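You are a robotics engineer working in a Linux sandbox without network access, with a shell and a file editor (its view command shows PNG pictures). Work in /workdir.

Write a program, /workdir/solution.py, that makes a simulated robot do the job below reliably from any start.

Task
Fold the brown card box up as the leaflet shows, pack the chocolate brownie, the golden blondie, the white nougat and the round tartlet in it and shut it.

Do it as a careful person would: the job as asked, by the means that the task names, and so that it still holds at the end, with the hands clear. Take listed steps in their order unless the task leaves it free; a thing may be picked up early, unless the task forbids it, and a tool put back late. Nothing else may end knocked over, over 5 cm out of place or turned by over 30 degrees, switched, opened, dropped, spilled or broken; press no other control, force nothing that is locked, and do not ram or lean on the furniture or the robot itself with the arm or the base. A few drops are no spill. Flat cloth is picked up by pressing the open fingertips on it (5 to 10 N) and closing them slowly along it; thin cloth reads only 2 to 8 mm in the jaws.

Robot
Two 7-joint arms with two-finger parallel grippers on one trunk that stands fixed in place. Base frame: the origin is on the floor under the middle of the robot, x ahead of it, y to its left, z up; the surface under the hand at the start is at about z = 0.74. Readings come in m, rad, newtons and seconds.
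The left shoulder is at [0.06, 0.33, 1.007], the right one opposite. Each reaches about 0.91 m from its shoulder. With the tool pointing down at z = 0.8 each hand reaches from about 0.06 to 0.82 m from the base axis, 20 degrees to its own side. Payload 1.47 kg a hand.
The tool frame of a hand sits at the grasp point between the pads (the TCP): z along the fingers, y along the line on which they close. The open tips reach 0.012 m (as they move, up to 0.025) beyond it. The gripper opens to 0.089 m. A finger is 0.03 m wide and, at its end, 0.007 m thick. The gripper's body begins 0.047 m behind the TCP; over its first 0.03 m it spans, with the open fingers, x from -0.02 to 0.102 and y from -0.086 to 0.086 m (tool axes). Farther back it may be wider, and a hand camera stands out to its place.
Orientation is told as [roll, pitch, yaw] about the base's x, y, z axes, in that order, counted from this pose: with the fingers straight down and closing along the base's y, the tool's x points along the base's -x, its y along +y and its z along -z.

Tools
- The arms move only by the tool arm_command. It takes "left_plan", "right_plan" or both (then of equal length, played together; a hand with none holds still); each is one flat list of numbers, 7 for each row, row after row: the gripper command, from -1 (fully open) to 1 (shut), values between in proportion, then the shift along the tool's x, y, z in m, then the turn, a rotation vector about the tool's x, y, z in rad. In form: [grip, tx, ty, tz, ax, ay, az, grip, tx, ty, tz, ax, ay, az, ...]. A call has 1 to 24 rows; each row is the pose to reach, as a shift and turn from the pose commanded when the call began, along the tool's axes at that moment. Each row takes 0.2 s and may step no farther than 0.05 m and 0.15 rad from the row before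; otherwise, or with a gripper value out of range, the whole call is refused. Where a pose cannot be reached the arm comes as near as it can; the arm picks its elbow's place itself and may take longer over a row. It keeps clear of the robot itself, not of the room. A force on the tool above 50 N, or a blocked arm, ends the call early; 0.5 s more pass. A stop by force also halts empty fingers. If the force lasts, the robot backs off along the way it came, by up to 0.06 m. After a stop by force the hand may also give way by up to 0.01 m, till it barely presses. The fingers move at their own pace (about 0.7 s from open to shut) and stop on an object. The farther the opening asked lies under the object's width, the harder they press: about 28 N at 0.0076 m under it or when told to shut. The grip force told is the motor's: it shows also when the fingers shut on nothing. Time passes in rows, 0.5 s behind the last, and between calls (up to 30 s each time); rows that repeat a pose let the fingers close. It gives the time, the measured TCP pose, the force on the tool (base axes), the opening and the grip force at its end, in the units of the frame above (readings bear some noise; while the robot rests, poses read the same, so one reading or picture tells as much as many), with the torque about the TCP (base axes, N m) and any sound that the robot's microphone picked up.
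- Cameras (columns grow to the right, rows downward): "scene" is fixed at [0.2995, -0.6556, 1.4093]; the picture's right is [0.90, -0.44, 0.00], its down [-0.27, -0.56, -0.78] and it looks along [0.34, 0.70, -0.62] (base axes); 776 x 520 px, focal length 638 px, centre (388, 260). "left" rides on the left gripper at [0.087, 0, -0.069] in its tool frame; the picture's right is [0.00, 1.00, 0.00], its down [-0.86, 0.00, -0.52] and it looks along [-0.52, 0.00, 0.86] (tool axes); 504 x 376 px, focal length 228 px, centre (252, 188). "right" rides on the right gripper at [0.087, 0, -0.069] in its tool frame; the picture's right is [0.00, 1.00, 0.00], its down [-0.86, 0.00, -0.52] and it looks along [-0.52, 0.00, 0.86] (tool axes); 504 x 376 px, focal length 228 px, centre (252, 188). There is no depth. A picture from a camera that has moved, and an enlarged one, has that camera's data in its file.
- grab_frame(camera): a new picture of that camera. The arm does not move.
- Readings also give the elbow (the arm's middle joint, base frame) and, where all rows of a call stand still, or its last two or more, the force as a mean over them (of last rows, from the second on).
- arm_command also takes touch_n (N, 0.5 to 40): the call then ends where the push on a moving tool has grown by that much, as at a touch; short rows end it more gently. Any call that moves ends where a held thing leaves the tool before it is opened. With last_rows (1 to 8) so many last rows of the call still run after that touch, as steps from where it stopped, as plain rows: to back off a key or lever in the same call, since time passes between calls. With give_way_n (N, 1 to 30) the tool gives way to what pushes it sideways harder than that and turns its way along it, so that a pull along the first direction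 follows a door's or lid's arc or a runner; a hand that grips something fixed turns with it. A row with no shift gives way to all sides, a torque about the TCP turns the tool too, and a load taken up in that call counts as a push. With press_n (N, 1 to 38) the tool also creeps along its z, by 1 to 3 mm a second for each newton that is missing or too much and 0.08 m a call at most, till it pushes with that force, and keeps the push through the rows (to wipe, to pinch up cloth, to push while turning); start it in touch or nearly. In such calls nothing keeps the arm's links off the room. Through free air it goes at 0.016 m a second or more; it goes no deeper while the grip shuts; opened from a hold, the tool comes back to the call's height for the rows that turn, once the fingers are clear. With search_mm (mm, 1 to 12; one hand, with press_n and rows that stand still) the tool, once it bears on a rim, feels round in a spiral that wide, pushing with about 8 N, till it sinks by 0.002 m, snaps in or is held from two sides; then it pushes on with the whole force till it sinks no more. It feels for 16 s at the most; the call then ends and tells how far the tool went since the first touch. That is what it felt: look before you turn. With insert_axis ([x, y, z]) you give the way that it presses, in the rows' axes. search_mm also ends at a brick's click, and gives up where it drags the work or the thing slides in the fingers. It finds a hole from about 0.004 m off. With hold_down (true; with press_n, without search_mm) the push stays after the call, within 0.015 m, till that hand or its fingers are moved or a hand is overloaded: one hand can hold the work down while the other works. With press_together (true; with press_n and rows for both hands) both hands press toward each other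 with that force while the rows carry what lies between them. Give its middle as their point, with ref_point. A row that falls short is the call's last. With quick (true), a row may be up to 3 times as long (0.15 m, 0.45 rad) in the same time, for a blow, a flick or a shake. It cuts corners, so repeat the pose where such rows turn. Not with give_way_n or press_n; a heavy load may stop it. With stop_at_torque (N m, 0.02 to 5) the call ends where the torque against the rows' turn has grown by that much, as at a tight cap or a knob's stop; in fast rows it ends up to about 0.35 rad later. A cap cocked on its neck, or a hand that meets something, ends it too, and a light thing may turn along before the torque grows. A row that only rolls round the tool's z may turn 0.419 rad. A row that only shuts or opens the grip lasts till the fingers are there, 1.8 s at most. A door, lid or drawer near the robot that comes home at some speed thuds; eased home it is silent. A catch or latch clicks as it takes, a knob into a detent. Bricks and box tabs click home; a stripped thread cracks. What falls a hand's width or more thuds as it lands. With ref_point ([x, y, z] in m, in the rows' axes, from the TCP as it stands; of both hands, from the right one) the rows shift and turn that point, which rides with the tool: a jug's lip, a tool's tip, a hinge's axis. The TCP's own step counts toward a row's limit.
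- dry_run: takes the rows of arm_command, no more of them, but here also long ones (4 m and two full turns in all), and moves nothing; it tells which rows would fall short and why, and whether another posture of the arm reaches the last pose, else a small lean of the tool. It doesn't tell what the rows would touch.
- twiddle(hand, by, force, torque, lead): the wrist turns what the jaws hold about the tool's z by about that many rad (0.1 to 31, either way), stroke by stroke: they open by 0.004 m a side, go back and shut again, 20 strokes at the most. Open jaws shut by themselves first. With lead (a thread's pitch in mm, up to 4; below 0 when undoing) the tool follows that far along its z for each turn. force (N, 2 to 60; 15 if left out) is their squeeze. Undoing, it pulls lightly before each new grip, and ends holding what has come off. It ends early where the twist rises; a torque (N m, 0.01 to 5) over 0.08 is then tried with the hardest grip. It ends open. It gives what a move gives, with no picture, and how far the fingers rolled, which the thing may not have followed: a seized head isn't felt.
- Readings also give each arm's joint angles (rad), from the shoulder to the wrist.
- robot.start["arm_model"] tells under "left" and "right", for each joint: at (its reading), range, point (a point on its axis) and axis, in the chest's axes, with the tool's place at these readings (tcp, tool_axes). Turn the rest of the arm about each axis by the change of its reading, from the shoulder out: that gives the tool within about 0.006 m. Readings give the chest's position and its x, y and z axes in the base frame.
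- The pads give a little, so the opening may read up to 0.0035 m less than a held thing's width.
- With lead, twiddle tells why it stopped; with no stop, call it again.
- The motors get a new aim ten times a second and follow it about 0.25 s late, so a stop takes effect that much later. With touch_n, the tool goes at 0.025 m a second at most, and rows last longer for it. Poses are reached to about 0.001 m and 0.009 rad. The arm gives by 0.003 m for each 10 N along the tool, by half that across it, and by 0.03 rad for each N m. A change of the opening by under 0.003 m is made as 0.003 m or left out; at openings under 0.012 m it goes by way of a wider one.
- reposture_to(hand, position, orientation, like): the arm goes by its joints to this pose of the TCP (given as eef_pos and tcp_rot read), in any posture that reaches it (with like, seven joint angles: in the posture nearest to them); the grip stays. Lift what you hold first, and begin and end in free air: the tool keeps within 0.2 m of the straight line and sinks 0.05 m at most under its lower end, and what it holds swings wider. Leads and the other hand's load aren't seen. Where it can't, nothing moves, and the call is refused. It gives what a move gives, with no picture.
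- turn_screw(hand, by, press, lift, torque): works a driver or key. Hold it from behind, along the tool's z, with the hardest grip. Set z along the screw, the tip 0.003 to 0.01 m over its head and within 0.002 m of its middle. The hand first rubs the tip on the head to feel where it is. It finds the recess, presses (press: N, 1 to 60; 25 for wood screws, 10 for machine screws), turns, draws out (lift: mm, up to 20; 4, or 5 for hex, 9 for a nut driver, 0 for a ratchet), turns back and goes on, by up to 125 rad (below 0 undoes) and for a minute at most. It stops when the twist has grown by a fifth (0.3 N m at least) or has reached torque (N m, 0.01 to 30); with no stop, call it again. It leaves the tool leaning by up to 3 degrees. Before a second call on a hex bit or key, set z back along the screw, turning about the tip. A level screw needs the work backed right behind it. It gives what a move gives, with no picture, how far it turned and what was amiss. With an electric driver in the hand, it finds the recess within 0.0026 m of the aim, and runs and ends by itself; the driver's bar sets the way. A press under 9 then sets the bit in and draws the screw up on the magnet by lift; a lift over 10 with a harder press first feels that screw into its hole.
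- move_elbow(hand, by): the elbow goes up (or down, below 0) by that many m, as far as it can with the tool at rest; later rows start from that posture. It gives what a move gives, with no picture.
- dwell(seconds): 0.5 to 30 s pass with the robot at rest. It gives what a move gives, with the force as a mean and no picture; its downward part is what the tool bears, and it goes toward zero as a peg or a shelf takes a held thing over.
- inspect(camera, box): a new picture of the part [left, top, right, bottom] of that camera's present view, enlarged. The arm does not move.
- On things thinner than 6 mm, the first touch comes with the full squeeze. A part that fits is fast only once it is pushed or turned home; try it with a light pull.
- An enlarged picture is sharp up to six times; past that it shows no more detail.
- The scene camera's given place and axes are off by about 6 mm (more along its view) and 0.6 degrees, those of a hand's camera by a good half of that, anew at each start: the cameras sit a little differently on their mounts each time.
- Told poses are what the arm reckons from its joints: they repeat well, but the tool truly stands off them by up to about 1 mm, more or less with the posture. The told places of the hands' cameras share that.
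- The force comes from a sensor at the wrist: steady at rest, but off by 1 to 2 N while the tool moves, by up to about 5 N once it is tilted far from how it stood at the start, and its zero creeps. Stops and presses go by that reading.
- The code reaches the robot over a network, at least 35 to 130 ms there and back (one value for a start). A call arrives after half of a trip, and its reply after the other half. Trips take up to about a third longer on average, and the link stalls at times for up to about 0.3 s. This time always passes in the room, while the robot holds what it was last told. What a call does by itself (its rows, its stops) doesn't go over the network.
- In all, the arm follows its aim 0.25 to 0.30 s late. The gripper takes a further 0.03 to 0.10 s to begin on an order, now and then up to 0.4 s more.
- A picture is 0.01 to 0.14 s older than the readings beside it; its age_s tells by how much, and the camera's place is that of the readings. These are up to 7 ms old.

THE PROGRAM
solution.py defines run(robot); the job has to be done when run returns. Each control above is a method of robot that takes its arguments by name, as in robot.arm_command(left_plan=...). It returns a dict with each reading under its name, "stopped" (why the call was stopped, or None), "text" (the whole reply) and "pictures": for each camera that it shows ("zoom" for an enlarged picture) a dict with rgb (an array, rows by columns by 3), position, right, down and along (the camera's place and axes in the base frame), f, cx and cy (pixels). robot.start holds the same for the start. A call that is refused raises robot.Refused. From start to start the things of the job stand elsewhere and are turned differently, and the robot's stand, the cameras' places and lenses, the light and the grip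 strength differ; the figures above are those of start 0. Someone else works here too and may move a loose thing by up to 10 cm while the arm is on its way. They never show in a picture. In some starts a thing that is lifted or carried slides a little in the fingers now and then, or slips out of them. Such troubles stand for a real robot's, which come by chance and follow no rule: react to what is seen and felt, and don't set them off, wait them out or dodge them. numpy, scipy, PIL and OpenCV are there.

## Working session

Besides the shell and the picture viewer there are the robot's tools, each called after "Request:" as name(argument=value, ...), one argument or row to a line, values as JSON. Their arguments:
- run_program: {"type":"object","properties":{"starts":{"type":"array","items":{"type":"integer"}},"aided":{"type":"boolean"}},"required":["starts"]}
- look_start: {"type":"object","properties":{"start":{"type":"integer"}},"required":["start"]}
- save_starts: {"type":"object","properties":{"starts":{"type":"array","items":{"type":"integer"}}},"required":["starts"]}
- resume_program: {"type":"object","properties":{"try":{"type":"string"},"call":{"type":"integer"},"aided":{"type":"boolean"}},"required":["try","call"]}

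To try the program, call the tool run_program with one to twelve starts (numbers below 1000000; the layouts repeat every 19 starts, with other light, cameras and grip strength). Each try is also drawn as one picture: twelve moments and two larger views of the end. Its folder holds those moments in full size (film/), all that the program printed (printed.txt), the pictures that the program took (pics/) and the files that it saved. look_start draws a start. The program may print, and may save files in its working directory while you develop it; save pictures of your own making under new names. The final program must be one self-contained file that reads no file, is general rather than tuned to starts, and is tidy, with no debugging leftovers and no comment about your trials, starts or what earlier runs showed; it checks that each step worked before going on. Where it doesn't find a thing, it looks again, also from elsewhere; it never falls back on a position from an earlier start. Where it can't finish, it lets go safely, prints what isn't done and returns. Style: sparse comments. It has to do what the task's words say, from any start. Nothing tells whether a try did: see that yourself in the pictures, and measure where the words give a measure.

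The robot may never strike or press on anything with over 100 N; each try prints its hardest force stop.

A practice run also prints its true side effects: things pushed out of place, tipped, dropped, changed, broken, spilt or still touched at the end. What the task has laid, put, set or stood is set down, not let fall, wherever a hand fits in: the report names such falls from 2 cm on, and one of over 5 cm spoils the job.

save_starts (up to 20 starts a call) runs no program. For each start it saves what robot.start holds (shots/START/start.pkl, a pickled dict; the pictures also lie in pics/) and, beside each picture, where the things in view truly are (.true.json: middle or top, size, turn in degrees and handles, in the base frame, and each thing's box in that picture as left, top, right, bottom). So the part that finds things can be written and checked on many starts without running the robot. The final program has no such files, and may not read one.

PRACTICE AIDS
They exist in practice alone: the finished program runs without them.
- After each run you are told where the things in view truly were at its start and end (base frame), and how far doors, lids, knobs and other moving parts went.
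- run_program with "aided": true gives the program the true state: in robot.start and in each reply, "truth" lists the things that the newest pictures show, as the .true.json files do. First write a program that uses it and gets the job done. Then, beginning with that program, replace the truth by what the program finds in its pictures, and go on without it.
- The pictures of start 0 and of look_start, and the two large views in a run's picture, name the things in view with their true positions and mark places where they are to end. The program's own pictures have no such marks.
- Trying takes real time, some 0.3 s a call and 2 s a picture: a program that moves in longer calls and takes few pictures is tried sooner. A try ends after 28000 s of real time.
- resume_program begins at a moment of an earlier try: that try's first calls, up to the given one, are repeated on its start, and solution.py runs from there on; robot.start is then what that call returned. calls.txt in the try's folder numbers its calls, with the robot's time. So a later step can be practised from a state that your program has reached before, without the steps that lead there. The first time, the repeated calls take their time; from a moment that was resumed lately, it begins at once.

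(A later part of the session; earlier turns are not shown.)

```bash
cd /workdir; cat dev/a3.py dev/a4.py dev/a5.py
```

```text
BOARD, BAKE_TOP = TABLE + 0.01, 0.015
# name: width, round or not, the mix of log colours that is about 1 higher on its top than around it
BAKES = {'chocolate brownie': (0.048, False, (-0.8, -0.8, 0)),
         'golden blondie': (0.048, False, (1.5, 1.5, -3)),
         'white nougat': (0.048, False, (-1.3, 0, 2.1)),
         'round tartlet': (0.052, True, (0, -0.6, -0.6))}


def outline(is_round):
    """Points and outward normals on a square bake's edge, or on that of the tartlet's filling."""
    if is_round:
        N = np.array([toward(a) for a in range(0, 360, 18)])
        return 0.022 * N, N
    N = np.repeat([X, Y, -X, -Y], 5, 0)
    return 0.0237 * N + np.cross(Z, N) * np.tile(np.linspace(-0.018, 0.018, 5), 4)[:, None], N


def spot_bake(view, name, middle, half, foot=BOARD):
    """Where within `half` of `middle` a bake's outline fits best, and how well (1 at most)."""
    _, is_round, mix = BAKES[name]
    tone, (edge, normals), yaw = view.colour @ np.array(mix, 'f4'), outline(is_round), 0
    pixel = norm(view.p - (*middle[:2], foot)) / view.f
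    for half, step, turn in ((half, 0.004, 15), (0.004, 0.001, 3), (0.001, 0.00033, 1)):
        places, gap, fits = grid(middle, half, step, foot).reshape(-1, 1, 3), max(0.75 * step, 1.2 * pixel, 0.001), []
        soft = blur(tone, max(0.5, 0.5 * gap / pixel))
        for a in [0] if is_round else yaw + turn * np.arange(-3, 4):
            P, N = places + edge @ rot(Z, a).T, normals @ rot(Z, a).T
            P[..., 2] += BAKE_TOP * (is_round | (np.sum(N * (view.p - P), -1) < 0))
            score = np.tanh(2 * np.nan_to_num(view.sample(soft, P - N * gap) - view.sample(soft, P + N * gap))).mean(1)
            fits.append((score.max(), a, places[score.argmax(), 0]))
        score, yaw, middle = max(fits, key=lambda fit: fit[0])
    return Frame(middle, yaw), score


def free_depth(views):
    """The x of the table's near edge and of the leaflet's foot, where the wood's warm colour ends."""
    G = grid((0.55, -0.1), 0.42, 0.004, TABLE)
    a, b = (view.sample(blur(view.colour[..., 0] - view.colour[..., 2], 1), G) for view in views)
    warm = np.where(np.isnan(a), b, a)
    rows = np.array([np.median(row[np.isfinite(row)]) if np.isfinite(row).any() else np.nan for row in warm])
    i = np.nanargmax((rows[4:] - rows[:-4])[:100]) + 2
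    edge = G[i, 0, 0]
    pale = (warm < np.nanmedian(rows[i + 3:i + 60]) - 0.17) & (G[..., 1] < 0.02) & (G[..., 0] > edge + 0.45)
    far = G[pale.sum(1) > 8, 0, 0]
    return edge, far.min() if len(far) else 1.0


def floor_view(view, B):
    """The colours in the box on the level of a bake's top, in steps of 2 mm."""
    return view.sample(blur(view.colour, 1), B.at(grid((0, 0), 0.08, 0.002, CARD + BAKE_TOP)))


def landed(before, after):
    """Where in the box a bake has come to lie, from two floor views; None if nothing has."""
    change = np.linalg.norm(np.nan_to_num(after - before - np.nanmedian(after - before, (0, 1))), axis=2)
    cover = cv2.blur(np.clip(change / 0.3, 0, 1).astype('f4'), (23, 23), borderType=cv2.BORDER_CONSTANT)
    i, j = np.unravel_index(cover.argmax(), cover.shape)
    return 0.002 * vec(i - 40, j - 40) if cover.max() > 0.6 else None


# Finding things

PARKED = {'left': (vec(0.44, 0.2, 1.0), upright(0), OPEN), 'right': (vec(0.42, -0.46, 1.0), upright(0), OPEN)}


class Box(Frame):
    """The base of the box, its folds so far, the free room around it and where the bakes were last seen."""

    def __init__(self):
        super().__init__((0.55, -0.15, TABLE), -100)
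        self.folds, self.bakes = {}, {}
        self.edge = self.far = self.side = self.floor = None


def apart(F, G):
    return norm(F.o - G.o) + 0.002 * abs(F.yaw - G.yaw)


def overview(g, **places):
    R = lean_to(-X, 30) @ upright(0)
    g.settle(**{h: (vec(*p, 1.1), R, OPEN) for h, p in places.items()})
    return [g.look(h) for h in places]


def find_box(g, B):
    for place in ((0.44, -0.2), (0.36, -0.3), (0.5, -0.1), (0.36, -0.1)):
        view, = overview(g, right=place)
        F, fit = refine([view], search(view, B.folds, (place[0] + 0.09, place[1] + 0.04), 0.3, np.arange(-280, 80, 2)), B.folds)
        if fit > 0.4:
            return B.put(F.o, F.yaw)
    raise Failed('the box is not to be seen')


def find_bake(g, name, view=None):
    for place in ((0.44, 0.2), (0.36, 0.3), (0.5, 0.1), (0.4, 0.0)):
        view = view or overview(g, left=place)[0]
        F, fit = spot_bake(view, name, (0.55, place[1]), 0.3)
        if fit > 0.58:
            return F
        view = None
    raise Failed(f'the {name} is not to be seen')


def survey(g, B):
    for h, y in zip(HANDS, (0.25, -0.3)):
        g.reposture(h, (0.45, y, 1.0), upright(0))
    views = overview(g, left=(0.44, 0.2), right=(0.44, -0.2))
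    B.edge, B.far = free_depth(views)
    B.bakes = {name: find_bake(g, name, views[0]) for name in BAKES}
    B.side = min(F.o[1] for F in B.bakes.values()) - 0.08
    find_box(g, B)


def above(B, hands=HANDS, camera=0, height=0.3):
    return {h: looking(B.at((0, 0.02, 0)) + Y * y, camera, height, 10) for h, y in zip(hands, (0.12, -0.12))}


def calibrate(g, B):
    for _ in range(3):
        views = []
        for camera, height in ((55, 0.24), (-60, 0.22), (0, 0.3)):
            g.travel(**above(B, HANDS, camera, height))
            views += [(h, g.look(h)) for h in HANDS]
        F, mounts, fit = fit_mounts(views, B)
        if fit > 0.6:
            g.mount = mounts
            return B.put(F.o, F.yaw)
        g.settle(left=PARKED['left'])
        find_box(g, B)
    raise Failed('the views of the blank do not agree')


def locate(views, B):
    near, fit = refine(views, B, B.folds)
    far, better = refine(views, search(views[0], B.folds, B.o, 0.12, B.yaw + np.arange(-40, 41, 2)), B.folds)
    return (far, better) if better > fit + 0.1 else (near, fit)


def view_box(g, B, hands=HANDS):
    """Look at the box from above and note where it is; gives the views."""
    for _ in range(4):
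        g.settle(**above(B, hands))
        views = [g.look(h) for h in hands]
        F, fit = locate(views, B)
        if fit < 0.35:
            g.settle(left=PARKED['left'])
            find_box(g, B)
            g.settle(right=PARKED['right'])
            continue
        off = apart(F, B)
        B.put(F.o, F.yaw)
        if off < 0.04:
            return views
    raise Failed('the box cannot be made out from above')


def approach(g, B, poses, hands=HANDS):
    """Take the hands to their poses over the box, and after it if it has been moved meanwhile."""
    for _ in range(3):
        g.travel(**poses())
        was, (F, fit) = Frame(B.o, B.yaw), refine([g.look(h) for h in hands], B, B.folds)
        if fit > 0.4 and apart(F, B) < 0.008:
            return
        view_box(g, B, hands)
        if apart(was, B) < 0.005:
            return g.travel(**poses())
        if 'front' not in B.folds:
            bring(g, B)
            view_box(g, B)
    raise Failed('the box does not stay in its place')


# Sliding the blank to where both hands can work on it

def work_place(B):
    """Lid away from the robot and clear of the board, with the far ear in the left arm's reach."""
    x, y = max(B.edge + 0.2, min(0.52, B.far - 0.32)), min(-0.13, B.side - 0.18)
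    reach = math.sqrt(0.755 ** 2 - (y - 0.26) ** 2) - 0.08
    return Frame((min(x, max(reach, B.edge + 0.11)), y, TABLE), float(np.interp(x, (0.43, 0.52, 0.64), (-112, -100, -95))))


def way_to(B, goal, share):
    """Frames along a share of the way, shifted off the board and the leaflet."""
    out = [Frame(B.o, B.yaw)]
    for t in np.linspace(0, share, 7):
        F = pinned(MIDDLE, B.at(MIDDLE) * (1 - t) + goal.at(MIDDLE) * t, B.yaw + (goal.yaw - B.yaw) * t)
        over = F.at(OUTLINE).max(0) - (max(B.far, goal.o[0] + 0.32) - 0.01, B.side - 0.01, np.inf)
        out.append(Frame(F.o - np.maximum(over, 0), F.yaw))
    return out


def pick_spots(B, frames):
    """Two small flat panels, far apart, that stay on the table and in reach."""
    spots = [hinge + way * PANELS[name][3] / 2 for name, (hinge, way, _, normal) in unfold(B.folds).items()
             if (name in ('inner', 'tuck') or name[0] in ('ear', 'wing')) and normal[2] > 0.99]
    best = -np.inf, None
    for a in spots:
        for b in spots:
            P, Q = (np.array([F.at(s)[:2] for F in frames]) for s in (a, b))
            far = np.array([np.linalg.norm(p - SHOULDER[h], axis=1) for h, p in zip(HANDS, (P, Q))])
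            apart, beside = norm(a - b), (P - Q)[:, 1].min()
            if apart > 0.19 and beside > 0.05 and 0.3 < far.min() and far.max() < 0.8 and min(P[:, 0].min(), Q[:, 0].min()) > B.edge + 0.025:
                best = max(best, (min(apart, 0.3) + min(beside, 0.2) - 2 * max(0, far.max() - 0.68), (a, b)), key=lambda c: c[0])
    return best[1]


def fingertip(h, p):
    """The pose that sets the edge of the shut fingers on p."""
    away = vec(*(p[:2] - SHOULDER[h]), 0)
    R = lean_to(-away, np.interp(norm(away), (0.6, 0.8), (10, 27))) @ upright(heading(away))
    return p + R[:, 0] * HALF_FINGER - R[:, 2] * tip_reach(0), R, 0


def drag(g, B, goal):
    for share in (1, 0.75, 0.55, 0.4, 0.25, 0.12):
        frames = way_to(B, goal, share)
        spots = pick_spots(B, frames)
        if spots:
            break
    else:
        raise Failed('the blank is out of reach')
    at = lambda F, z: {h: fingertip(h, F.at(s) + Z * z) for h, s in zip(HANDS, spots)}
    g.travel(**at(B, 0.1))
    g.go({h: [pose] for h, pose in at(B, 0.012).items()}, step=0.025)
    zero = {h: g.force(h) for h in HANDS}
    g.go({h: [pose] for h, pose in at(B, 0.001).items()}, step=0.004)
    lead = {}
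    for h, pose in at(B, 0).items():
        g.bear(h, -8 * Z, zero[h])
        lead[h] = g.cmd[h][0] - pose[0]
    for F, G in zip(frames, frames[1:]):
        start, end = at(F, 0), at(G, 0)
        n = math.ceil(max(norm(end[h][0] - start[h][0]) for h in HANDS) / 0.012)
        if n:
            ways = {}
            for h in HANDS:
                (p, _, _), (q, R, _) = start[h], end[h]
                lead[h] += g.give(h, Z * (g.force(h) - zero[h] - 8 * Z)) * 0.7
                pull = g.give(h, 3 * (q - p) / max(norm(q - p), 0.01))
                turn = Rot.from_matrix(R @ g.cmd[h][1].T).as_rotvec()
                ways[h] = [(p + (q - p) * t + lead[h] + pull, Rot.from_rotvec(turn * t).as_matrix() @ g.cmd[h][1], 0) for t in shares(n)]
            g.go(ways)
    g.go({h: [(g.pose(h)[0] + Z * z, None, None) for z in (0.004, 0.1)] for h in HANDS})


def bring(g, B):
    goal = work_place(B)
    for _ in range(8):
        if abs(goal.yaw - B.yaw) < 5 and (np.abs(goal.o - B.o) < (0.011, 0.025, 1)).all():
            return
        drag(g, B, goal)
        g.settle(left=PARKED['left'])
        find_box(g, B)
    raise Failed('the blank does not slide to its place')


# Side walls and ears

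HAND_OF = {-1: 'left', 1: 'right'}


def hold(g, B, h, spot, R, force):
    g.move(h, B.pose((*spot, 0.010), R, 0), step=0.025)
    zero = g.force(h)
    g.move(h, B.pose((*spot, 0.002), R, 0), step=0.004)
    g.bear(h, B.R @ force, zero)


def let_go(g, h, height=0.1):
    p = g.pose(h)[0]
    g.move(h, (p + Z * 0.002, None, None), (vec(p[0], p[1], TABLE + height), None, None), step=0.015)


def crease_in(g):
    """Card keeps more of a fold that is held for a while."""
    g.wait(6)


def holding(side):
    return (-side * 0.035, 0.0), lean_to(-side * X, 20) @ upright(90 + 90 * side)


class Crease:
    """A crease on the table and the hand that works on the panel beyond it."""

    def __init__(self, g, B, h, point, out, length, camera):
        self.g, self.B, self.h, self.point, self.out, self.length, self.camera = g, B, h, point, out, length, camera

    def pad(self, u, z, tilt, w=0.04):
        return self.B.pose(self.point + self.out * u + Z * z, lean_to(self.out, tilt) @ upright(self.camera), w, self.out)

    def face(self, a, r, tilt):
        return self.pad(r * cos(a) + CARD / 2 * sin(a), r * sin(a) + CARD / 2 * (1 - cos(a)), tilt)

    def ready(self, z):
        return self.pad(self.length + 0.008, z, 5, 0.07)

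    def lift(self, top, push=18, spring=4.4):
        """Press a pad against the flat panel's edge and carry the edge up by friction."""
        g, h, L, out = self.g, self.h, self.length, self.B.R @ self.out
        for _ in range(3):
            g.move(h, self.ready(0.007), step=0.025)
            zero = g.force(h)
            g.move(h, self.ready(-0.001), step=0.004)
            g.bear(h, -3 * Z, zero, 1.5)
            g.shift(h, -0.012 * out, step=0.004)
            first = -push * out - 3 * Z
            g.bear(h, first, zero, 1.5)
            (p, R, w), way = g.cmd[h], []
            for a in (0.5, 1, 2, *range(4, top + 1, 3)):
                force = -push * (cos(a) * out + sin(a) * Z) + spring * min(1, a / 12) * (cos(a) * Z - sin(a) * out)
                way.append((p + L * ((cos(a) - 1) * out + sin(a) * Z) + g.give(h, force - first), R, w))
            g.move(h, *way, step=0.02)
            carried = norm(g.force(h) - zero) > 6
            g.move(h, self.ready(L * sin(top)), step=0.01)
            if carried:
                return
        raise Failed('the edge of a wall slips off the finger')


def raise_side(g, B, side):
    h, other, (spot, R) = HAND_OF[side], HAND_OF[-side], holding(side)
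    c = Crease(g, B, h, vec(side * HALF_X, 0, 0), side * X, WALL, 90)
    approach(g, B, lambda: {other: B.pose((*spot, 0.09), R, 0), h: c.ready(0.08)})
    hold(g, B, other, spot, R, (side * 6, 0, -32))
    if B.folds.get(('side', side), 0) < 14:
        c.lift(44)
    g.move(h, c.pad(WALL + 0.012, 0.005, 25))
    g.move(h, c.pad(0.03, 0.010, 25), c.face(60, 0.028, 25), step=0.006)
    g.move(h, *[c.face(a, 0.03, 20) for a in np.linspace(70, 152, 8)], step=0.008)
    crease_in(g)
    g.move(h, *[c.face(a, 0.03, 20) for a in (110, 90, 70, 50)], c.pad(0.035, 0.075, 20, 0.05))
    let_go(g, other)
    B.folds['side', side] = 82
    return gauge(view_box(g, B), B, ('side', side), range(14, 100, 2)) > 70


def fold_ear(g, B, side, end):
    """Push the ear in with the back of a finger, then wipe it round onto its wall."""
    h, tight, clear = HAND_OF[side], 0.03 if end < 0 else 0.019, 0.068 if end < 0 else 0.058
    up, inward = vec(side * cos(85), 0, sin(85)), vec(-side * sin(85), 0, cos(85))
    R = lean_to(-Y, 10 if end > 0 else 0) @ upright(90)
    hinge = vec(side * HALF_X, end * (EAR_Y + 0.002), CARD / 2)

    def outer(n, t, z=0.009):
        return B.pose(hinge + (-side * n, end * t, z), lean_to(side * X, 10) @ R, 0.04, side * X)

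    def inner(n, t, w, height=0.026):
        return B.pose(hinge + end * t * Y + up * height + inward * n, lean_to(side * X, 5) @ R, w, inward)

    g.move(h, outer(-0.022, 0.042, 0.085), outer(-0.022, 0.042), step=0.02)
    g.move(h, outer(0.015, 0.038), outer(0.036, 0.021), STAY, STAY, step=0.008)
    g.move(h, outer(0.015, clear, 0.015), inner(0.022, clear, 0.05), step=0.015)
    g.move(h, inner(0.026, 0.005, 0.05), inner(0.026, -0.032, 0.04), inner(tight - CARD / 2, -0.032, tight), STAY, step=0.008)
    crease_in(g)
    g.move(h, inner(0.03, -0.03, 0.032), inner(0.03, 0.02, 0.032), inner(0.022, 0.04, 0.04), inner(0.015, 0.04, 0.04, 0.085), step=0.012)
    B.folds['ear', side, end] = 90


def fold_ears(g, B, side):
    h, other, (spot, R) = HAND_OF[side], HAND_OF[-side], holding(side)
    approach(g, B, lambda: {other: B.pose((*spot, 0.09), R, 0), h: B.pose((side * 0.1, 0, 0.1), upright(90), 0.06)})
    hold(g, B, other, spot, R, (0, 0, -15))
    for end in (-1, 1):
        if B.folds.get(('ear', side, end), 0) < 78:
            fold_ear(g, B, side, end)
    let_go(g, other)
    views = view_box(g, B)
    gauge(views, B, ('side', side), range(50, 100, 2))
    return min([gauge(views, B, ('ear', side, end), range(10, 125, 3)) for end in (-1, 1)]) >= 78


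# The front wall, rolled over the ears until its tabs click into the slots

def raise_front(g, B):
    h, spot, R = 'left', (0.005, 0.045), lean_to(X + Y / 2, 22) @ upright(0)
    edge = Crease(g, B, h, vec(0, -HALF_Y - 0.048, 0), -Y, 0.0485, 180)
    for _ in range(3):
        g.travel(left=edge.ready(0.1))
        approach(g, B, lambda: dict(left=edge.ready(0.1), right=B.pose((*spot, 0.09), R, 0)))
        overhang = B.edge + 0.2 - B.o[0]
        if overhang < 0.012:
            break
        hold(g, B, 'right', spot, R, (0, 0, -8))
        g.shift('right', X * overhang + g.give('right', 3 * X), step=0.012)
        let_go(g, 'right')
        B.put(B.o + X * overhang, B.yaw)
        view_box(g, B)
    hold(g, B, 'right', spot, R, (0, -6, -32))
    edge.lift(55)
    c = Crease(g, B, h, vec(-0.035, -HALF_Y, 0), -Y, 0.0965, 180)
    g.move(h, c.pad(0.11, 0.005, 25))
    zero = g.force(h)
    g.move(h, c.pad(0.080, 0.009, 25), step=0.006)
    g.move(h, *[c.pad(0.076 * cos(a), 0.076 * sin(a), 25, 0.03) for a in range(15, 105, 8)], step=0.012)
    g.move(h, *[c.pad(-0.003 + 0.034 * cos(a), 0.053 + 0.034 * sin(a), 25, 0.025) for a in (135, 150, 165, 180)], step=0.006)
    return norm(g.force(h) - zero) > 2.5


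def roll_front(g, B):
    h, clicks = 'left', g.clicks

    def finger(y, z, tilt, w):
        return B.pose((-0.035, y - HALF_Y, z), lean_to(-Y, tilt) @ lean_to(-X, 8) @ upright(180), w, Y)

    g.move(h, finger(0.040, 0.056, 15, 0.003), STAY, STAY, finger(0.039, 0.055, -3, 0.003))
    g.move(h, *[finger(0.038, 0.054, -6, w) for w in np.linspace(0.01, 0.066, 8)], STAY)
    g.move(h, finger(0.038, 0.052, 25, 0.066), finger(0.037, 0.050, 30, 0.044), step=0.003)
    let_go(g, 'right')
    for y, z in ((0.036, 0.042), (0.034, 0.035), (0.030, 0.028), (0.023, 0.022), (0.014, 0.018), (0.007, 0.014), (0, 0.01)):
        across = vec(y + 0.002, max(0, z - 0.026))
        g.move(h, finger(y, z, heading(across), norm(across)), STAY, step=0.006)
    on_rim = lambda z: B.pose((0.045, 0.004 - HALF_Y, z), lean_to(X, 15) @ upright(0), 0)
    g.travel(right=on_rim(0.09))
    g.move('right', on_rim(0.056))
    zero = g.force('right')
    for _ in range(12):
        if g.clicks >= clicks + 2 or norm(g.force('right') - zero) > 42:
            break
        g.shift('right', g.give('right', -4 * Z) * (1, 1, 0) - 0.003 * Z, step=0.002)
    let_go(g, 'right', 0.12)
    g.move(h, (None, None, 0.035), STAY, STAY)
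    g.shift(h, Z * 0.1)
    B.folds.update({'front': 90, 'rim': 77, 'inner': 103, ('side', -1): 89, ('side', 1): 89})
    return g.clicks >= clicks + 2
```

```bash
cd /workdir; cat dev/a6.py dev/a7.py dev/dbg.py
```

```text
# Back wall, lid wings and tuck flap: the left hand tips the tray up, the right one bends each flap

REST = 45


def lid_axes(back, lid):
    """The lid's crease, the way along the lid and its inward normal."""
    hinge, way, _, normal = unfold({'back': back, 'lid': lid})['lid']
    return hinge, way, normal


def slanted(out, along, slant):
    """Tool axes for a pinch on a flap, the hand's back turned from the flap's way toward `along`."""
    back, camera = out * cos(slant) + along * sin(slant), along * cos(slant) - out * sin(slant)
    return np.column_stack([camera, np.cross(-back, camera), -back])


def on_front(B, w=0.0, off=0.0):
    R = lean_to(-X, 30) @ upright(0)
    return B.pose(vec(-0.03, 0.003 - HALF_Y, 0.018) - R[:, 2] * off, R, w)


def on_wing(B, side, back, fold, w=0.0, off=0.0):
    o, along, inward = lid_axes(back, 0)
    out = side * X * cos(fold) + inward * sin(fold)
    R = slanted(out, along, 45)
    return B.pose(o + side * LID_X * X + along * 0.092 + out * 0.021 - R[:, 2] * off, R, w)


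def on_tuck(B, back, fold, w=0.0, off=0.0):
    o, along, inward = lid_axes(back, 0)
    out = along * cos(fold) + inward * sin(fold)
    R = slanted(out, X, 25)
    return B.pose(o + along * LID + out * 0.016 - R[:, 2] * off, R, w)


class Tray:
    """The tray in the left hand. Its state: x and y of the front wall's foot, yaw, and how far it is tipped forward."""

    def __init__(self, g, B):
        self.g, self.state = g, vec(*B.at(TOE)[:2], B.yaw, 0)

    def frame(self):
        x, y, yaw, tip = self.state
        return pinned(TOE, (x, y, TABLE), yaw, tip)

    def carry(self, goal, right=None, start=(), end=()):
        """Move the tray while the right hand, on a flap, takes its folds from `start` to `end`."""
        a, b = np.r_[self.state, start], np.r_[goal, end]
        ways = {'left': [], 'right': []} if right else {'left': []}
        for t in shares(max(2, math.ceil(np.abs((b - a) / (0.02, 0.02, 5, 5, 5, 5)[:len(a)]).max()))):
            now = a + (b - a) * t
            self.state = now[:4]
            ways['left'].append(on_front(self.frame()))
            if right:
                ways['right'].append(right(self.frame(), *now[4:]))
        self.g.go(ways)
        if not 0.005 < self.g.width('left') < 0.014:
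            raise Failed('the tray is not held')

    def pinch(self, at):
        g, F = self.g, self.frame()
        p, R, w = at(F, 0.08, 0.06)
        g.travel(right=(p + Z * 0.03, R, w))
        g.move('right', (p, R, w), at(F, 0.08, 0), step=0.025)
        g.move('right', *[at(F, w, 0) for w in (0.065, 0.05, 0.035, 0.02, 0)], STAY, STAY, STAY)
        if not 0.0015 < g.width('right') < 0.006:
            raise Failed('a flap of the lid is not in the fingers')

    def unpinch(self, at):
        F = self.frame()
        self.g.move('right', at(F, 0.03, 0), STAY, STAY, at(F, 0.03, 0.09))
        self.g.shift('right', Z * 0.06)

    def bend_wing(self, side):
        wing = lambda F, fold: on_wing(F, side, REST, fold)
        self.carry(self.state, wing, [10], [95])
        crease_in(self.g)
        self.carry(self.state, wing, [95], [57])
        self.unpinch(lambda F, w, off: on_wing(F, side, REST, 57, w, off))


def bend_flaps(g, B):
    x, y = max(B.edge + 0.04, min(0.42, B.far - 0.4)), min(-0.15, B.side - 0.1)
    view_box(g, B)
    g.settle(right=PARKED['right'])
    approach(g, B, lambda: dict(left=on_front(B, 0.035, 0.08)), ['left'])
    g.move('left', on_front(B, 0.035), step=0.02)
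    g.move('left', on_front(B), STAY, STAY, STAY)
    tray, first = Tray(g, B), (min(x + 0.03, max(x, B.far - 0.4)), y, -115)
    tray.carry((*first, 0))
    tray.carry((*first, 45))
    tray.pinch(lambda F, w, off: on_wing(F, 1, -3, 10, w, off))
    back_wall = lambda F, back: on_wing(F, 1, back, 10)
    tray.carry((*first, 0), back_wall, [-3], [90])
    crease_in(g)
    tray.carry((x, y, -100, 30), back_wall, [90], [REST])
    tray.bend_wing(1)
    tray.carry((x, -0.25, -85, 38))
    tray.pinch(lambda F, w, off: on_wing(F, -1, REST, 10, w, off))
    tray.bend_wing(-1)
    last = (x, min(y, -0.18), -95)
    tray.carry((*last, 40))
    tray.pinch(lambda F, w, off: on_tuck(F, REST, 5, w, off))
    tray.carry((*last, 10), on_tuck, [REST, 5], [REST, 75])
    tray.carry((*last, 0), on_tuck, [REST, 75], [42, 120])
    crease_in(g)
    tray.carry((*last, 0), on_tuck, [42, 120], [42, 70])
    tray.unpinch(lambda F, w, off: on_tuck(F, 42, 70, w, off))
    tray.carry((min(x, max(0.42, B.edge + 0.005)), *last[1:], 0))
    B.put(tray.frame().o, last[2])
    B.folds.update({'back': 40, 'tuck': 70, ('wing', -1): 54, ('wing', 1): 54})
    g.move('left', on_front(B, 0.03), STAY, STAY, on_front(B, 0.03, 0.09))
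    g.settle(right=PARKED['right'])
    B.floor = floor_view(view_box(g, B, ['left'])[0], B)
    return True


# Packing

PLACES = dict(zip(BAKES, ((0.034, 0.033), (-0.034, 0.033), (0.034, -0.027), (-0.034, -0.027))))
GRASP = lean_to(-Y, 15) @ upright(90)


def grasp_frame(F, name, others):
    """The bake's frame, turned so that the fingers keep clear of its neighbours and the arm reaches it."""
    size, is_round, _ = BAKES[name]
    easy = heading(F.o[:2] - SHOULDER['left']) - 90

    def merit(G):
        room = [norm((G.at((s * (size / 2 + 0.012), 0, 0)) - p)[:2]) for s in (-1, 1) for p in others]
        return min(room + [0.055]) - 0.00005 * abs(G.yaw - easy)

    return max((Frame(F.o, wrap(F.yaw + a, easy, 180)) for a in range(0, 180, 15 if is_round else 90)), key=merit)


def hover_over(g, B, name):
    F, others = B.bakes[name], []
    for _ in range(6):
        G = grasp_frame(F, name, others)
        g.travel(left=G.pose((0, 0, 0.07), GRASP, OPEN))
        view = g.look('left')
        F, fit = spot_bake(view, name, F.o, 0.12)
        if fit < 0.58:
            F = find_bake(g, name)
            continue
        others = [N.o for N, fit in (spot_bake(view, n, F.o, 0.08) for n in BAKES if n != name) if fit > 0.5 and norm(N.o - F.o) > 0.04]
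        B.bakes[name] = grasp_frame(F, name, others)
        if norm(F.o - G.o) < 0.012 and abs(B.bakes[name].yaw - G.yaw) < 20:
            return B.bakes[name]
    raise Failed(f'the {name} cannot be made out from near by')


def reach_round(g, B, name):
    """Set the open fingers down on both sides of a bake; gives its frame, on what it lies on."""
    w = BAKES[name][0] + 0.018
    for _ in range(4):
        F = hover_over(g, B, name)
        g.move('left', F.pose((0, 0, 0.045), GRASP, w), STAY, STAY, F.pose((0, 0, 0.036), GRASP, w), step=0.015)
        if not g.move('left', F.pose((0, 0, 0.006), GRASP, w), step=0.004, touch_n=3):
            G, fit = spot_bake(g.look('left'), name, F.o, 0.008)
            if fit > 0.3 and norm(G.o - F.o) < 0.005:
                return F
        g.move('left', F.pose((0, 0, 0.07), GRASP, w), step=0.015)
    raise Failed(f'the fingers do not get round the {name}')


def pack_bake(g, B, name):
    h, size, place = 'left', BAKES[name][0], PLACES[name]
    F = reach_round(g, B, name)
    for w in size - np.arange(0.004, 0.017, 0.003):
        g.move(h, F.pose((0, 0, 0.006), GRASP, w), STAY, STAY, STAY)
        if g.squeeze(h) > 2.8:
            break
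    g.move(h, F.pose((0, 0, 0.02), GRASP, w), F.pose((0, 0, 0.056), GRASP, w), step=0.012)
    R = lean_to(-np.sign(place[0]) * X, 6) @ GRASP
    if g.squeeze(h) > 1:
        g.travel(left=B.pose((*place, 0.068), R, w))
    if g.squeeze(h) > 1:
        g.look(h)
        g.move(h, B.pose((*place, 0.058), R, w))
        g.move(h, B.pose((*place, 0.014), R, w), step=0.005, touch_n=4)
    g.move(h, (None, None, size + 0.005), STAY, STAY)
    g.shift(h, -0.075 * g.cmd[h][1][:, 2], step=0.015)
    before, B.floor = B.floor, floor_view(view_box(g, B, [h])[0], B)
    return landed(before, B.floor) is not None


# Shutting

LID_EDGES = [('wing', -1), ('wing', 1), 'tuck']


def astride(B, side, back, lid, w, rise=0.0):
    """A hand over the lid's side edge: its inner fingertip on the lid, the outer one beside the wing."""
    o, along, inward = lid_axes(back, lid)
    touch = o + along * LID - Z * 0.015 if back + lid < 90 else o + along * (LID - 0.02)
    R = lean_to(side * X, 38) @ upright(90 - 10 * side)
    return B.pose(touch - inward * CARD / 2 + vec(side * 0.047, 0.015, rise), R, w, -side * X)


def before_front(B, y, z):
    R = lean_to(-Y, 40) @ upright(90)
    return B.pose(vec(0.02, y, z) - R[:, 0] * HALF_FINGER, R, 0.078)


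def raise_lid(g, B):
    approach(g, B, lambda: dict(left=before_front(B, -0.11, 0.12), right=astride(B, 1, 30, 0, 0.08, 0.13)))
    g.go({'left': [before_front(B, -0.095, 0.04), before_front(B, -0.079, 0.04)], 'right': [astride(B, 1, 30, 0, 0.08)]}, step=0.02)
    g.move('right', *[astride(B, 1, 30 + 60 * t, 8 * t, 0.08) for t in np.linspace(0, 1, 10)])
    g.move('right', *[astride(B, 1, 90, a, 0.08) for a in range(12, 45, 4)])
    crease_in(g)
    g.move('right', *[astride(B, 1, 90, a, 0.08) for a in (40, 36)])
    B.folds.update(back=88, lid=36)


def wings_in(g, B):
    view_box(g, B)
    raise_lid(g, B)
    p, R, w = astride(B, -1, 90, 36, 0.08)
    g.move('left', before_front(B, -0.11, 0.06), B.pose((-0.15, -0.14, 0.1), lean_to(-X - Y, 25) @ upright(90), 0.08),
           (p + B.R @ (-0.03, 0.02, 0.04), R, w))
    g.move('left', astride(B, -1, 90, 36, 0.08), step=0.015)

    def both(*steps):
        g.go({h: [(p + g.give(h, B.R @ X * -side * push), R, w)
                  for lid, opening, push in steps for p, R, w in [astride(B, side, 90, lid, opening)]]
              for side, h in HAND_OF.items()})

    both(*[(36, w, push) for w, push in ((0.072, 0), (0.064, 1), (0.058, 2), (0.053, 4), (0.048, 6), (0.048, 6), (0.048, 6))],
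         *[(a, 0.048, 6) for a in np.linspace(37, 70, 16)])
    crease_in(g)
    both((70, 0.052, 3), (70, 0.058, 0), (70, 0.064, 0))
    g.go({h: [(g.cmd[h][0] + B.R @ (side * 0.03, 0, 0.1), None, None)] for side, h in HAND_OF.items()}, step=0.02)
    B.folds.update({'back': 91, 'lid': 68, ('wing', -1): 87, ('wing', 1): 87})
    return gauge(view_box(g, B), B, 'lid', range(40, 92), LID_EDGES) > 60


def behind_back(B, gap, z):
    return B.pose((0, HALF_Y + CARD / 2 + HALF_FINGER + gap, z), lean_to(X, 5) @ upright(90), 0.07)


def over_tuck(B, lid, ahead, rise=0.0):
    """The left hand over the lid's front edge: one fingertip on the lid, the other before the tuck."""
    o, along, _ = lid_axes(90, lid)
    tip = o + along * LID + vec(0, 0.0185 - ahead, rise + CARD / 2 + 0.0185 * along[2] / along[1])
    return B.pose(tip, lean_to(-Y, 40) @ upright(0), 0.026, Y)


def tuck_in(g, B):
    approach(g, B, lambda: dict(right=behind_back(B, 0.02, 0.15), left=over_tuck(B, 70, 0.06, 0.08)))
    stop = behind_back(B, -0.001, 0.015)
    g.go({'right': [behind_back(B, 0.02, 0.015), stop], 'left': [over_tuck(B, 68, 0.06, 0.004)]}, step=0.02)
    g.move('left', over_tuck(B, 68, 0.02, 0.004), step=0.008)
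    g.stiffly(left=over_tuck(B, 70, -0.005), right=stop)
    lead = g.cmd['left'][0] - over_tuck(B, 70, -0.005)[0]
    g.move('left', *[(over_tuck(B, a, -0.005)[0] + lead, None, None) for a in (73, 76, 78)], step=0.004)
    g.go({'left': [over_tuck(B, 78, 0.012, 0.002), over_tuck(B, 78, 0.015, 0.04)], 'right': [behind_back(B, 0.02, 0.015)]}, step=0.008)
    g.rise()
    B.folds.update(lid=77, tuck=96)
    return gauge(view_box(g, B), B, 'lid', range(60, 92), LID_EDGES) > 74


def press_lid(g, B):
    on_top = lambda z: B.pose((0, -0.048, z), lean_to(-Y, 30) @ upright(0), 0)
    g.settle(right=PARKED['right'])
    approach(g, B, lambda: dict(left=on_top(0.13)), ['left'])
    g.move('left', on_top(0.085))
    zero = g.force('left')
    g.move('left', on_top(0.052), step=0.005)
    g.bear('left', -10 * Z, zero)
    crease_in(g)
    let_go(g, 'left')
    B.folds.update(lid=89, tuck=91)
    views = view_box(g, B)
    return gauge(views, B, 'lid', range(70, 94), LID_EDGES) > 86 and showing(views, B, B.folds, ['rim']) > 0.3


def front_wall(g, B):
    return raise_front(g, B) and roll_front(g, B)


def lay_out(g, B):
    survey(g, B)
    bring(g, B)
    calibrate(g, B)
    return True


def finish(g, B):
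    g.settle(**PARKED)
    return True


STEPS = [('laying the blank out', 1, lay_out),
         ('raising the right wall', 2, raise_side, 1),
         ('raising the left wall', 2, raise_side, -1),
         ('folding the left ears in', 2, fold_ears, -1),
         ('folding the right ears in', 2, fold_ears, 1),
         ('locking the front wall', 1, front_wall),
         ('bending the lid up', 1, bend_flaps),
         *[(f'packing the {name}', 3, pack_bake, name) for name in BAKES],
         ('guiding the wings in', 1, wings_in),
         ('tucking the lid in', 2, tuck_in),
         ('pressing the lid down', 2, press_lid),
         ('taking the hands away', 1, finish)]


def run(robot):
    g, B = Rig(robot), Box()
    for i, (title, tries, step, *args) in list(enumerate(STEPS))[begin(g, B):]:
        mark(g, B, i, title)
        if i > LAST:
            break
        for _ in range(tries):
            try:
                if verdict(step(g, B, *args)):
                    break
                why = 'it does not hold'
            except (Failed, robot.Refused) as error:
                why = error
                print('FAIL', why, file=TRACE)
                g.withdraw()
        else:
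            print(f'Not done: {title} ({why}) and what follows it.')
            break
    mark(g, B, 99, 'end')


import pickle, inspect, json
np.set_printoptions(precision=4, suppress=True, linewidth=200)
SEEN, ANG, SHOTS, DBG = {}, {}, [], dict(n=0, step=0, B=None)
try: TRACE = open('trace.txt', 'w', buffering=1)
except OSError: TRACE = open('/dev/null', 'w')
NAMES = {'front': 'front wall', 'rim': 'wall top', 'inner': 'inner wall', 'back': 'back wall', 'lid': 'lid', 'tuck': 'lid flap'}
for s_, n_ in ((-1, 'left'), (1, 'right')):
    NAMES.update({('side', s_): n_ + ' side', ('wing', s_): n_ + ' lid wing', ('ear', s_, -1): n_ + ' front ear', ('ear', s_, 1): n_ + ' back ear'})
def truth(r):
    T = {t['name'].replace('brown card box ', ''): t for t in r.get('truth', [])}
    SEEN.update(T); return T
def true_frame(T):
    b = T.get('brown card box')
    if not b: return None
    pts = [((0, 0), b['centre'][:2])] + [(p, T[k]['pivot'][:2]) for k, p in (('front wall', (0, -HALF_Y)), ('back wall', (0, HALF_Y)), ('left side', (-HALF_X, 0)), ('right side', (HALF_X, 0))) if k in T and 'pivot' in T[k]]
    f = lambda x: np.r_[np.concatenate([Frame((*x[:2], 0), x[2]).at((*p, 0))[:2] - q for p, q in pts]), (x[2] - b['yaw']) * 0.001]
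    x = least_squares(f, [*b['centre'][:2], b['yaw']]).x
    return Frame((*x[:2], TABLE), wrap(x[2], -100))
def where():
    st = [f for f in inspect.stack(0) if f.function not in ('where', 'note', 'call', 'go', 'move', 'shift', 'travel', 'look', 'wait', '<lambda>', '<genexpr>', '<listcomp>', 'run', 'look_kept', 'locate', 'settle', 'reposture', 'rise') and f.filename.endswith('solution.py')]
    return '<'.join(f'{f.function}:{f.lineno}' for f in st[:2])
def changes(T, every=False):
    out = []
    for k, v in sorted(T.items()):
        if 'now' in v and abs(v['now'] - (0 if every else ANG.get(k, 0))) > 1.5:
            out.append(f"{''.join(w[0] for w in k.split()) if ' ' in k else k}={v['now']:.0f}")
            if not every: ANG[k] = v['now']
        elif not every and (k in BAKES or k == 'brown card box') and 'centre' in v:
            now = np.r_[v['centre'], v['yaw'] * 0.001, v['tilt'] * 0.001]
            if k in ANG and np.abs(now - ANG[k]).max() > 0.0015: out.append(f"{k.split()[-1]}{v['centre']}{v['yaw']:.0f}/{v['tilt']}".replace(' ', ''))
            if k not in ANG or np.abs(now - ANG[k]).max() > 0.0015: ANG[k] = now
    return ' '.join(out)
class Spy:
    def __init__(s, robot): s.r = robot; s.start = robot.start; s.Refused = robot.Refused; truth(robot.start)
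    def __getattr__(s, name):
        def call(**k):
            r = getattr(s.r, name)(**k); DBG['n'] += 1; T = truth(r); DBG['reply'] = r
            if name != 'grab_frame':
                R = DBG['B'].R if DBG['B'] else np.eye(3); t = f"{DBG['n']} {where()} {changes(T)}"
                for h in HANDS:
                    F = np.array(r[h + '_ft_force']) @ R; q = np.array(r[h + '_joint angles'])
                    if np.abs(F).max() > 1.5 or r[h + '_grip_force'] > 0.7: t += f" |{h[0]}{np.round(F).astype(int).tolist()} w{r[h + '_grip_width']*1000:.1f} g{r[h + '_grip_force']:.1f}".replace(', ', ',')
                    if min((q - (-3.05, -2.02, -3.05, -0.05, -3.05, -1.66, -3.05)).min(), ((3.05, 2.06, 3.05, 3.16, 3.05, 3.1, 3.05) - q).min()) < 0.06: t += f" LIM{h[0]}{np.round(q, 1).tolist()}".replace(', ', ',')
                odd = [l[:150] for l in r['text'].split(chr(10)) if any(w in l for w in ('short', 'reach', 'heard'))] + [(r['stopped'] or '')[:90]] * bool(r['stopped'])
                print(t, *(['!!'] + odd) * bool(odd), file=TRACE)
            return r
        return call
_init = Rig.__init__
Rig.__init__ = lambda g, robot: _init(g, Spy(robot))
def look_kept(g, h):
    r = g.robot.grab_frame(camera=h); B = DBG['B']
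    SHOTS.append(dict(tag=f"{DBG['step']} {where()}", hand=h, pic={k: (np.array(v) if k == 'rgb' else v) for k, v in r['pictures'][h].items()}, truth=r.get('truth', []), w=g.width(h), mount=g.mount[h],
                      B=(B.o, B.yaw, dict(B.folds)), seen=dict(SEEN), hands={k: (*g.pose(k), g.width(k)) for k in HANDS}, n=DBG['n']))
    return View(r['pictures'][h], g.mount[h], g.width(h))
Rig.look = look_kept
def now_true(n):
    T = {t['name'].replace('brown card box ', ''): t for s in SHOTS[-n:] for t in s['truth']}
    return T, true_frame(T)
_locate = locate
def locate(views, B):
    F, fit = _locate(views, B); T, G = now_true(len(views))
    if G:
        print('   locate', where(), 'off %.1f' % (apart(F, B) * 1000), 'err', np.round(G.local(F.o)[:2] * 1000, 1), round(F.yaw - G.yaw, 1), 'f%.2f' % fit, file=TRACE)
        if CHEAT and (apart(F, G) > 0.006 or fit < 0.35): print('   CHEAT locate', file=TRACE); return G, 1
    return F, fit
_gauge = gauge
def gauge(views, B, name, *a):
    angle = _gauge(views, B, name, *a); true = SEEN[NAMES[name]]['now']
    print('   gauge', NAMES[name], angle, 'true %.0f' % true, file=TRACE)
    if CHEAT and abs(angle - true) > (2 if name == 'lid' else 6): print('   CHEAT gauge', file=TRACE); B.folds[name] = angle = true
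    return angle
_landed = landed
def landed(*a):
    at = _landed(*a); name = list(BAKES)[DBG['step'] - 7]; true = DBG['B'].local(SEEN[name]['centre'])[:2]
    print('   landed', at if at is None else np.round(at * 1000), 'true', np.round(true * 1000), file=TRACE)
    if CHEAT and (at is None) != (np.abs(true).max() > 0.07): print('   CHEAT landed', file=TRACE); return true if at is None else None
    return at
_spot = spot_bake
def spot_bake(view, name, middle, half, *a):
    F, fit = _spot(view, name, middle, half, *a)
    if half < 0.01:
        true = np.array(SEEN[name]['centre']); off = norm((true - middle)[:2])
        print('   bottom f%.2f' % fit, 'seen %.1f' % (norm(F.o - middle) * 1000), 'true %.1f' % (off * 1000), file=TRACE)
        if CHEAT and (off < 0.005) != (fit > 0.3 and norm(F.o - middle) < 0.005): print('   CHEAT bottom', file=TRACE); return Frame((*true[:2], F.o[2]), F.yaw), 1
    return F, fit
def verdict(ok):
    if not ok: print('FAIL check', file=TRACE)
    return ok
CHEAT = True
def mark(g, B, i, title):
    DBG.update(step=i, B=B); b = SEEN.get('brown card box', {})
    print(f"== {i} {title} call {DBG['n']} t={g.last['clock']:.0f}", changes(SEEN, True), b.get('centre'), b.get('yaw'), file=TRACE)
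    print('JOINTS', *[np.round(g.last[h + '_joint angles'], 1).tolist() for h in HANDS], file=TRACE)
    state = dict(i=i, n=DBG['n'], clock=g.last['clock'], B=[*B.o, B.yaw], folds=repr(B.folds), room=[B.edge, B.far, B.side], mount={h: list(m) for h, m in g.mount.items()}, w={h: g.cmd[h][2] for h in HANDS}, bakes={n: [*F.o, F.yaw] for n, F in B.bakes.items()})
    print('STATE', json.dumps(state, default=float), file=TRACE)
    pickle.dump(SHOTS, open('shots.pkl', 'wb'))
    if i == 99: print('t=%.0f' % g.last['clock'], changes(SEEN, True), *[np.round(B.local(SEEN[n]['centre']) * 1000).astype(int).tolist() for n in BAKES if n in SEEN])
def begin(g, B):
    DBG['B'] = B
    if not RESUME: return 0
    S = min(RESUME, key=lambda S: np.abs(np.array(S['key']) - np.r_[g.pose('left')[0], g.pose('right')[0]]).sum() if 'key' in S else abs(S['clock'] - g.last['clock']))
    B.put(S['B'][:3], S['B'][3]); B.folds = eval(S['folds']); B.edge, B.far, B.side = S['room']; g.mount = {h: np.array(m) for h, m in S['mount'].items()}; DBG['n'] = S['n']
    for h in HANDS: g.cmd[h][2] = S['w'][h]
    B.bakes = {n: Frame(v[:3], v[3]) for n, v in S['bakes'].items()}
    if 7 <= S['i'] <= 10: B.floor = floor_view(g.look('left'), B)
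    return S['i']
RESUME, LAST = [], 99
```

```bash
cd /workdir; cat dev/trk.py dev/sum.sh dev/ed.py dev/smoke.py dev/showi.py; grep -h "gauge\|CHEAT" runs/050_start*/trace.txt | cut -c1-200
```

```text
from data import *
exec(load('a0','a1','a2','a3'))
NAMES = {'front': 'front wall', 'rim': 'wall top', 'inner': 'inner wall', 'back': 'back wall', 'lid': 'lid', 'tuck': 'lid flap'}
for s_, n_ in ((-1, 'left'), (1, 'right')):
    NAMES.update({('side', s_): n_ + ' side', ('wing', s_): n_ + ' lid wing', ('ear', s_, -1): n_ + ' front ear', ('ear', s_, 1): n_ + ' back ear'})
def true_frame(T):
    b = T.get('brown card box')
    if not b: return None
    pts = [((0, 0), b['centre'][:2])] + [(p, T[k]['pivot'][:2]) for k, p in (('front wall', (0, -HALF_Y)), ('back wall', (0, HALF_Y)), ('left side', (-HALF_X, 0)), ('right side', (HALF_X, 0))) if k in T and 'pivot' in T[k]]
    f = lambda x: np.r_[np.concatenate([Frame((*x[:2], 0), x[2]).at((*p, 0))[:2] - q for p, q in pts]), (x[2] - b['yaw']) * 0.001]
    x = least_squares(f, [*b['centre'][:2], b['yaw']]).x
    return Frame((*x[:2], TABLE), wrap(x[2], -100))
def true_folds(s):
    T = {**s['seen'], **s['T']}
    return {k: T[n]['now'] for k, n in NAMES.items() if n in T and abs(T[n]['now']) > 3}
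def view_of(s): return View(s['pic'], s['mount'], s['w'])
def pairs(pattern, runs='048*'):
    out = {}
    for s in shots(pattern, runs): out.setdefault((s['run'], s['tag'], tuple(s['hands']['left'][0]), tuple(s['hands']['right'][0])), []).append(s)
    return list(out.values())
def crop(s, pts, k=3, size=(500, 400)):
    v = view_of(s); uv = v.pixel(pts); c = np.clip((np.clip(uv, 0, (503, 375)).min(0) + np.clip(uv, 0, (503, 375)).max(0)) / 2, 0, (503, 375))
    M = np.array([[k, 0, size[0] / 2 - k * c[0]], [0, k, size[1] / 2 - k * c[1]]])
    return cv2.warpAffine(s['pic']['rgb'][..., ::-1].copy(), M, size, flags=cv2.INTER_CUBIC), (lambda P: v.pixel(P) @ M[:, :2].T + M[:, 2])
def sheet(ims, n):
    while len(ims) % n: ims.append(ims[0] * 0)
    cv2.imwrite('/workdir/view/o.png', np.vstack([np.hstack(ims[i:i + n]) for i in range(0, len(ims), n)]))
#!/bin/bash
# sum.sh run -> one compact block per start
for d in /workdir/runs/$1_start*; do echo "## ${d##*_} $(grep '^== 99' $d/trace.txt | cut -d' ' -f4- | cut -c1-150)"; 
awk '/^==/{s=$2} /FAIL|CHEAT|!!/ && !/heard: click, click$/ {print s": "$0}' $d/trace.txt | sed -E 's/(left|right) hand out of reach, approached as far as the arm can/OOR-\1/; s/ +/ /g; s/\|[lr]\[[^|!]*//g; s/(brownie|blondie|tartlet|nougat|box)\[[^ ]* //g' | cut -c1-150 | uniq | head -${2:-8}; done
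import os; os.chdir('/workdir/dev')
def sub(f, old, new, count=1):
    s = open(f).read(); assert old in s, (f, old[:50]); open(f, 'w').write(s.replace(old, new) if count == 0 else s.replace(old, new, count))
def cut(f, a, b, new):
    s = open(f).read(); i = s.index(a); j = s.index(b, i + 1) if b else len(s); open(f, 'w').write(s[:i] + new + s[j:])
"""plumbing test: runs every step of solution.py on a stand-in robot with stored pictures; vision runs but is overridden"""
import pickle, numpy as np, traceback, os, warnings, sys
warnings.simplefilter('ignore'); os.chdir('/tmp')
G = {'__name__': 's'}; exec(compile(open('/workdir/solution.py').read(), 'solution.py', 'exec'), G)
Rot, DOWN = G['Rot'], G['DOWN']; SH = pickle.load(open('/workdir/runs/048_start16/shots.pkl', 'rb'))
class Robot:
    class Refused(Exception): pass
    def __init__(s):
        s.start = dict(pickle.load(open('/workdir/shots/16/start.pkl', 'rb'))); s.start['truth'] = list(SH[-1]['seen'].values()); s.r = dict(s.start, stopped=None, text='heard: click')
    def put(s, h, p, R): s.r[h + '_eef_pos'] = list(p); s.r[h + '_tcp_rot'] = Rot.from_matrix(R @ DOWN).as_euler('xyz')
    def arm_command(s, **k):
        for h in ('left', 'right'):
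            if h + '_plan' in k:
                P = np.reshape(k[h + '_plan'], (-1, 7)); assert 1 <= len(P) <= 24
                d = np.diff(np.vstack([np.zeros(7), P]), axis=0); assert np.linalg.norm(d[:, 1:4], axis=1).max() <= 0.05
                R = Rot.from_euler('xyz', s.r[h + '_tcp_rot']).as_matrix() @ DOWN
                s.put(h, s.r[h + '_eef_pos'] + R @ P[-1, 1:4], R @ Rot.from_rotvec(P[-1, 4:]).as_matrix())
                s.r[h + '_grip_width'] = max(0.008 if h == 'left' else 0.003, (1 - P[-1, 0]) / 2 * 0.0888); s.r[h + '_grip_force'] = 3
                s.r[h + '_ft_force'] = np.random.normal(0, 9, 3)
        return dict(s.r)
    def dwell(s, seconds): return dict(s.r)
    def reposture_to(s, hand, position, orientation, like): s.r[hand + '_eef_pos'] = position; s.r[hand + '_tcp_rot'] = orientation; return dict(s.r)
    def grab_frame(s, camera): return dict(s.r, pictures={camera: SH[5 + (camera == 'right')]['pic']})
def wrap(name, result):
    f = G[name]
    def h(*a, **k):
        r = f(*a, **k); return result(r, *a)
    G[name] = h
wrap('refine', lambda r, views, B, *a: (G['Frame'](B.o, B.yaw), 1)); wrap('locate', lambda r, views, B: (G['Frame'](B.o, B.yaw), 1))
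wrap('spot_bake', lambda r, view, name, middle, half, *a: (G['Frame']((*middle[:2], r[0].o[2]), 0) if half < 0.2 else r[0], 1))
G['CHEAT'] = False; G['bring'] = lambda g, B: None
robot = Robot(); g, B = G['Rig'](robot), G['Box']()
if 'begin' in G: G['begin'](g, B)
for i, (title, tries, step, *args) in enumerate(G['STEPS']):
    try:
        if 'mark' in G: G['mark'](g, B, i, title)
        print(i, step(g, B, *args), end='; ')
    except G['Failed'] as e: print(i, 'Failed', e, end='; '); g.withdraw()
    except Exception: print(i, traceback.format_exc()[-500:])
if 'mark' in G: G['mark'](g, B, 99, 'end')
"""showi.py cols scale run_dir idx..."""
import sys, pickle, cv2, numpy as np
n, k, d = int(sys.argv[1]), float(sys.argv[2]), sys.argv[3]
S = pickle.load(open(d + '/shots.pkl', 'rb')); ims = []
for i in map(int, sys.argv[4:]):
    s = S[i]; im = cv2.resize(s['pic']['rgb'][..., ::-1], (int(504 * k), int(376 * k)), interpolation=cv2.INTER_AREA if k < 1 else cv2.INTER_CUBIC)
    cv2.putText(im, f"{i} {s['tag'][:34]} {s['hand'][0]}", (4, 14), 0, 0.45, (0, 0, 255), 1); ims.append(im)
while len(ims) % n: ims.append(ims[0] * 0)
cv2.imwrite('/workdir/view/o.png', np.vstack([np.hstack(ims[i:i + n]) for i in range(0, len(ims), n)]))
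   gauge right side 78 true 81
   gauge left side 90 true 82
   CHEAT gauge
   gauge left side 88 true 82
   gauge left front ear 124 true 86
   CHEAT gauge
   gauge left back ear 106 true 96
   CHEAT gauge
   gauge right side 74 true 82
   CHEAT gauge
   gauge right front ear 82 true 86
   gauge right back ear 97 true 95
   gauge lid 68 true 68
   gauge lid 77 true 77
   gauge lid 88 true 92
   CHEAT gauge
   gauge right side 80 true 82
   gauge left side 0 true 82
   CHEAT gauge
   gauge right side 82 true 82
   gauge left side 82 true 81
   gauge left side 82 true 81
   gauge left front ear 118 true 88
   CHEAT gauge
   gauge left back ear 94 true 95
   gauge right side 80 true 83
   gauge right front ear 112 true 87
   CHEAT gauge
   gauge right back ear 94 true 94
   CHEAT locate
   gauge lid 68 true 68
   gauge lid 78 true 77
   gauge lid 88 true 92
   CHEAT gauge
   gauge right side 82 true 83
   gauge left side 74 true 82
   CHEAT gauge
   gauge left side 0 true 82
   CHEAT gauge
   gauge left front ear 0 true 88
   CHEAT gauge
   gauge left back ear 115 true 95
   CHEAT gauge
   gauge right side 0 true 83
   CHEAT gauge
   gauge right front ear 0 true 86
   CHEAT gauge
   gauge right back ear 106 true 95
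   CHEAT gauge
   gauge lid 68 true 68
   gauge lid 76 true 76
   gauge lid 88 true 92
   CHEAT gauge
```

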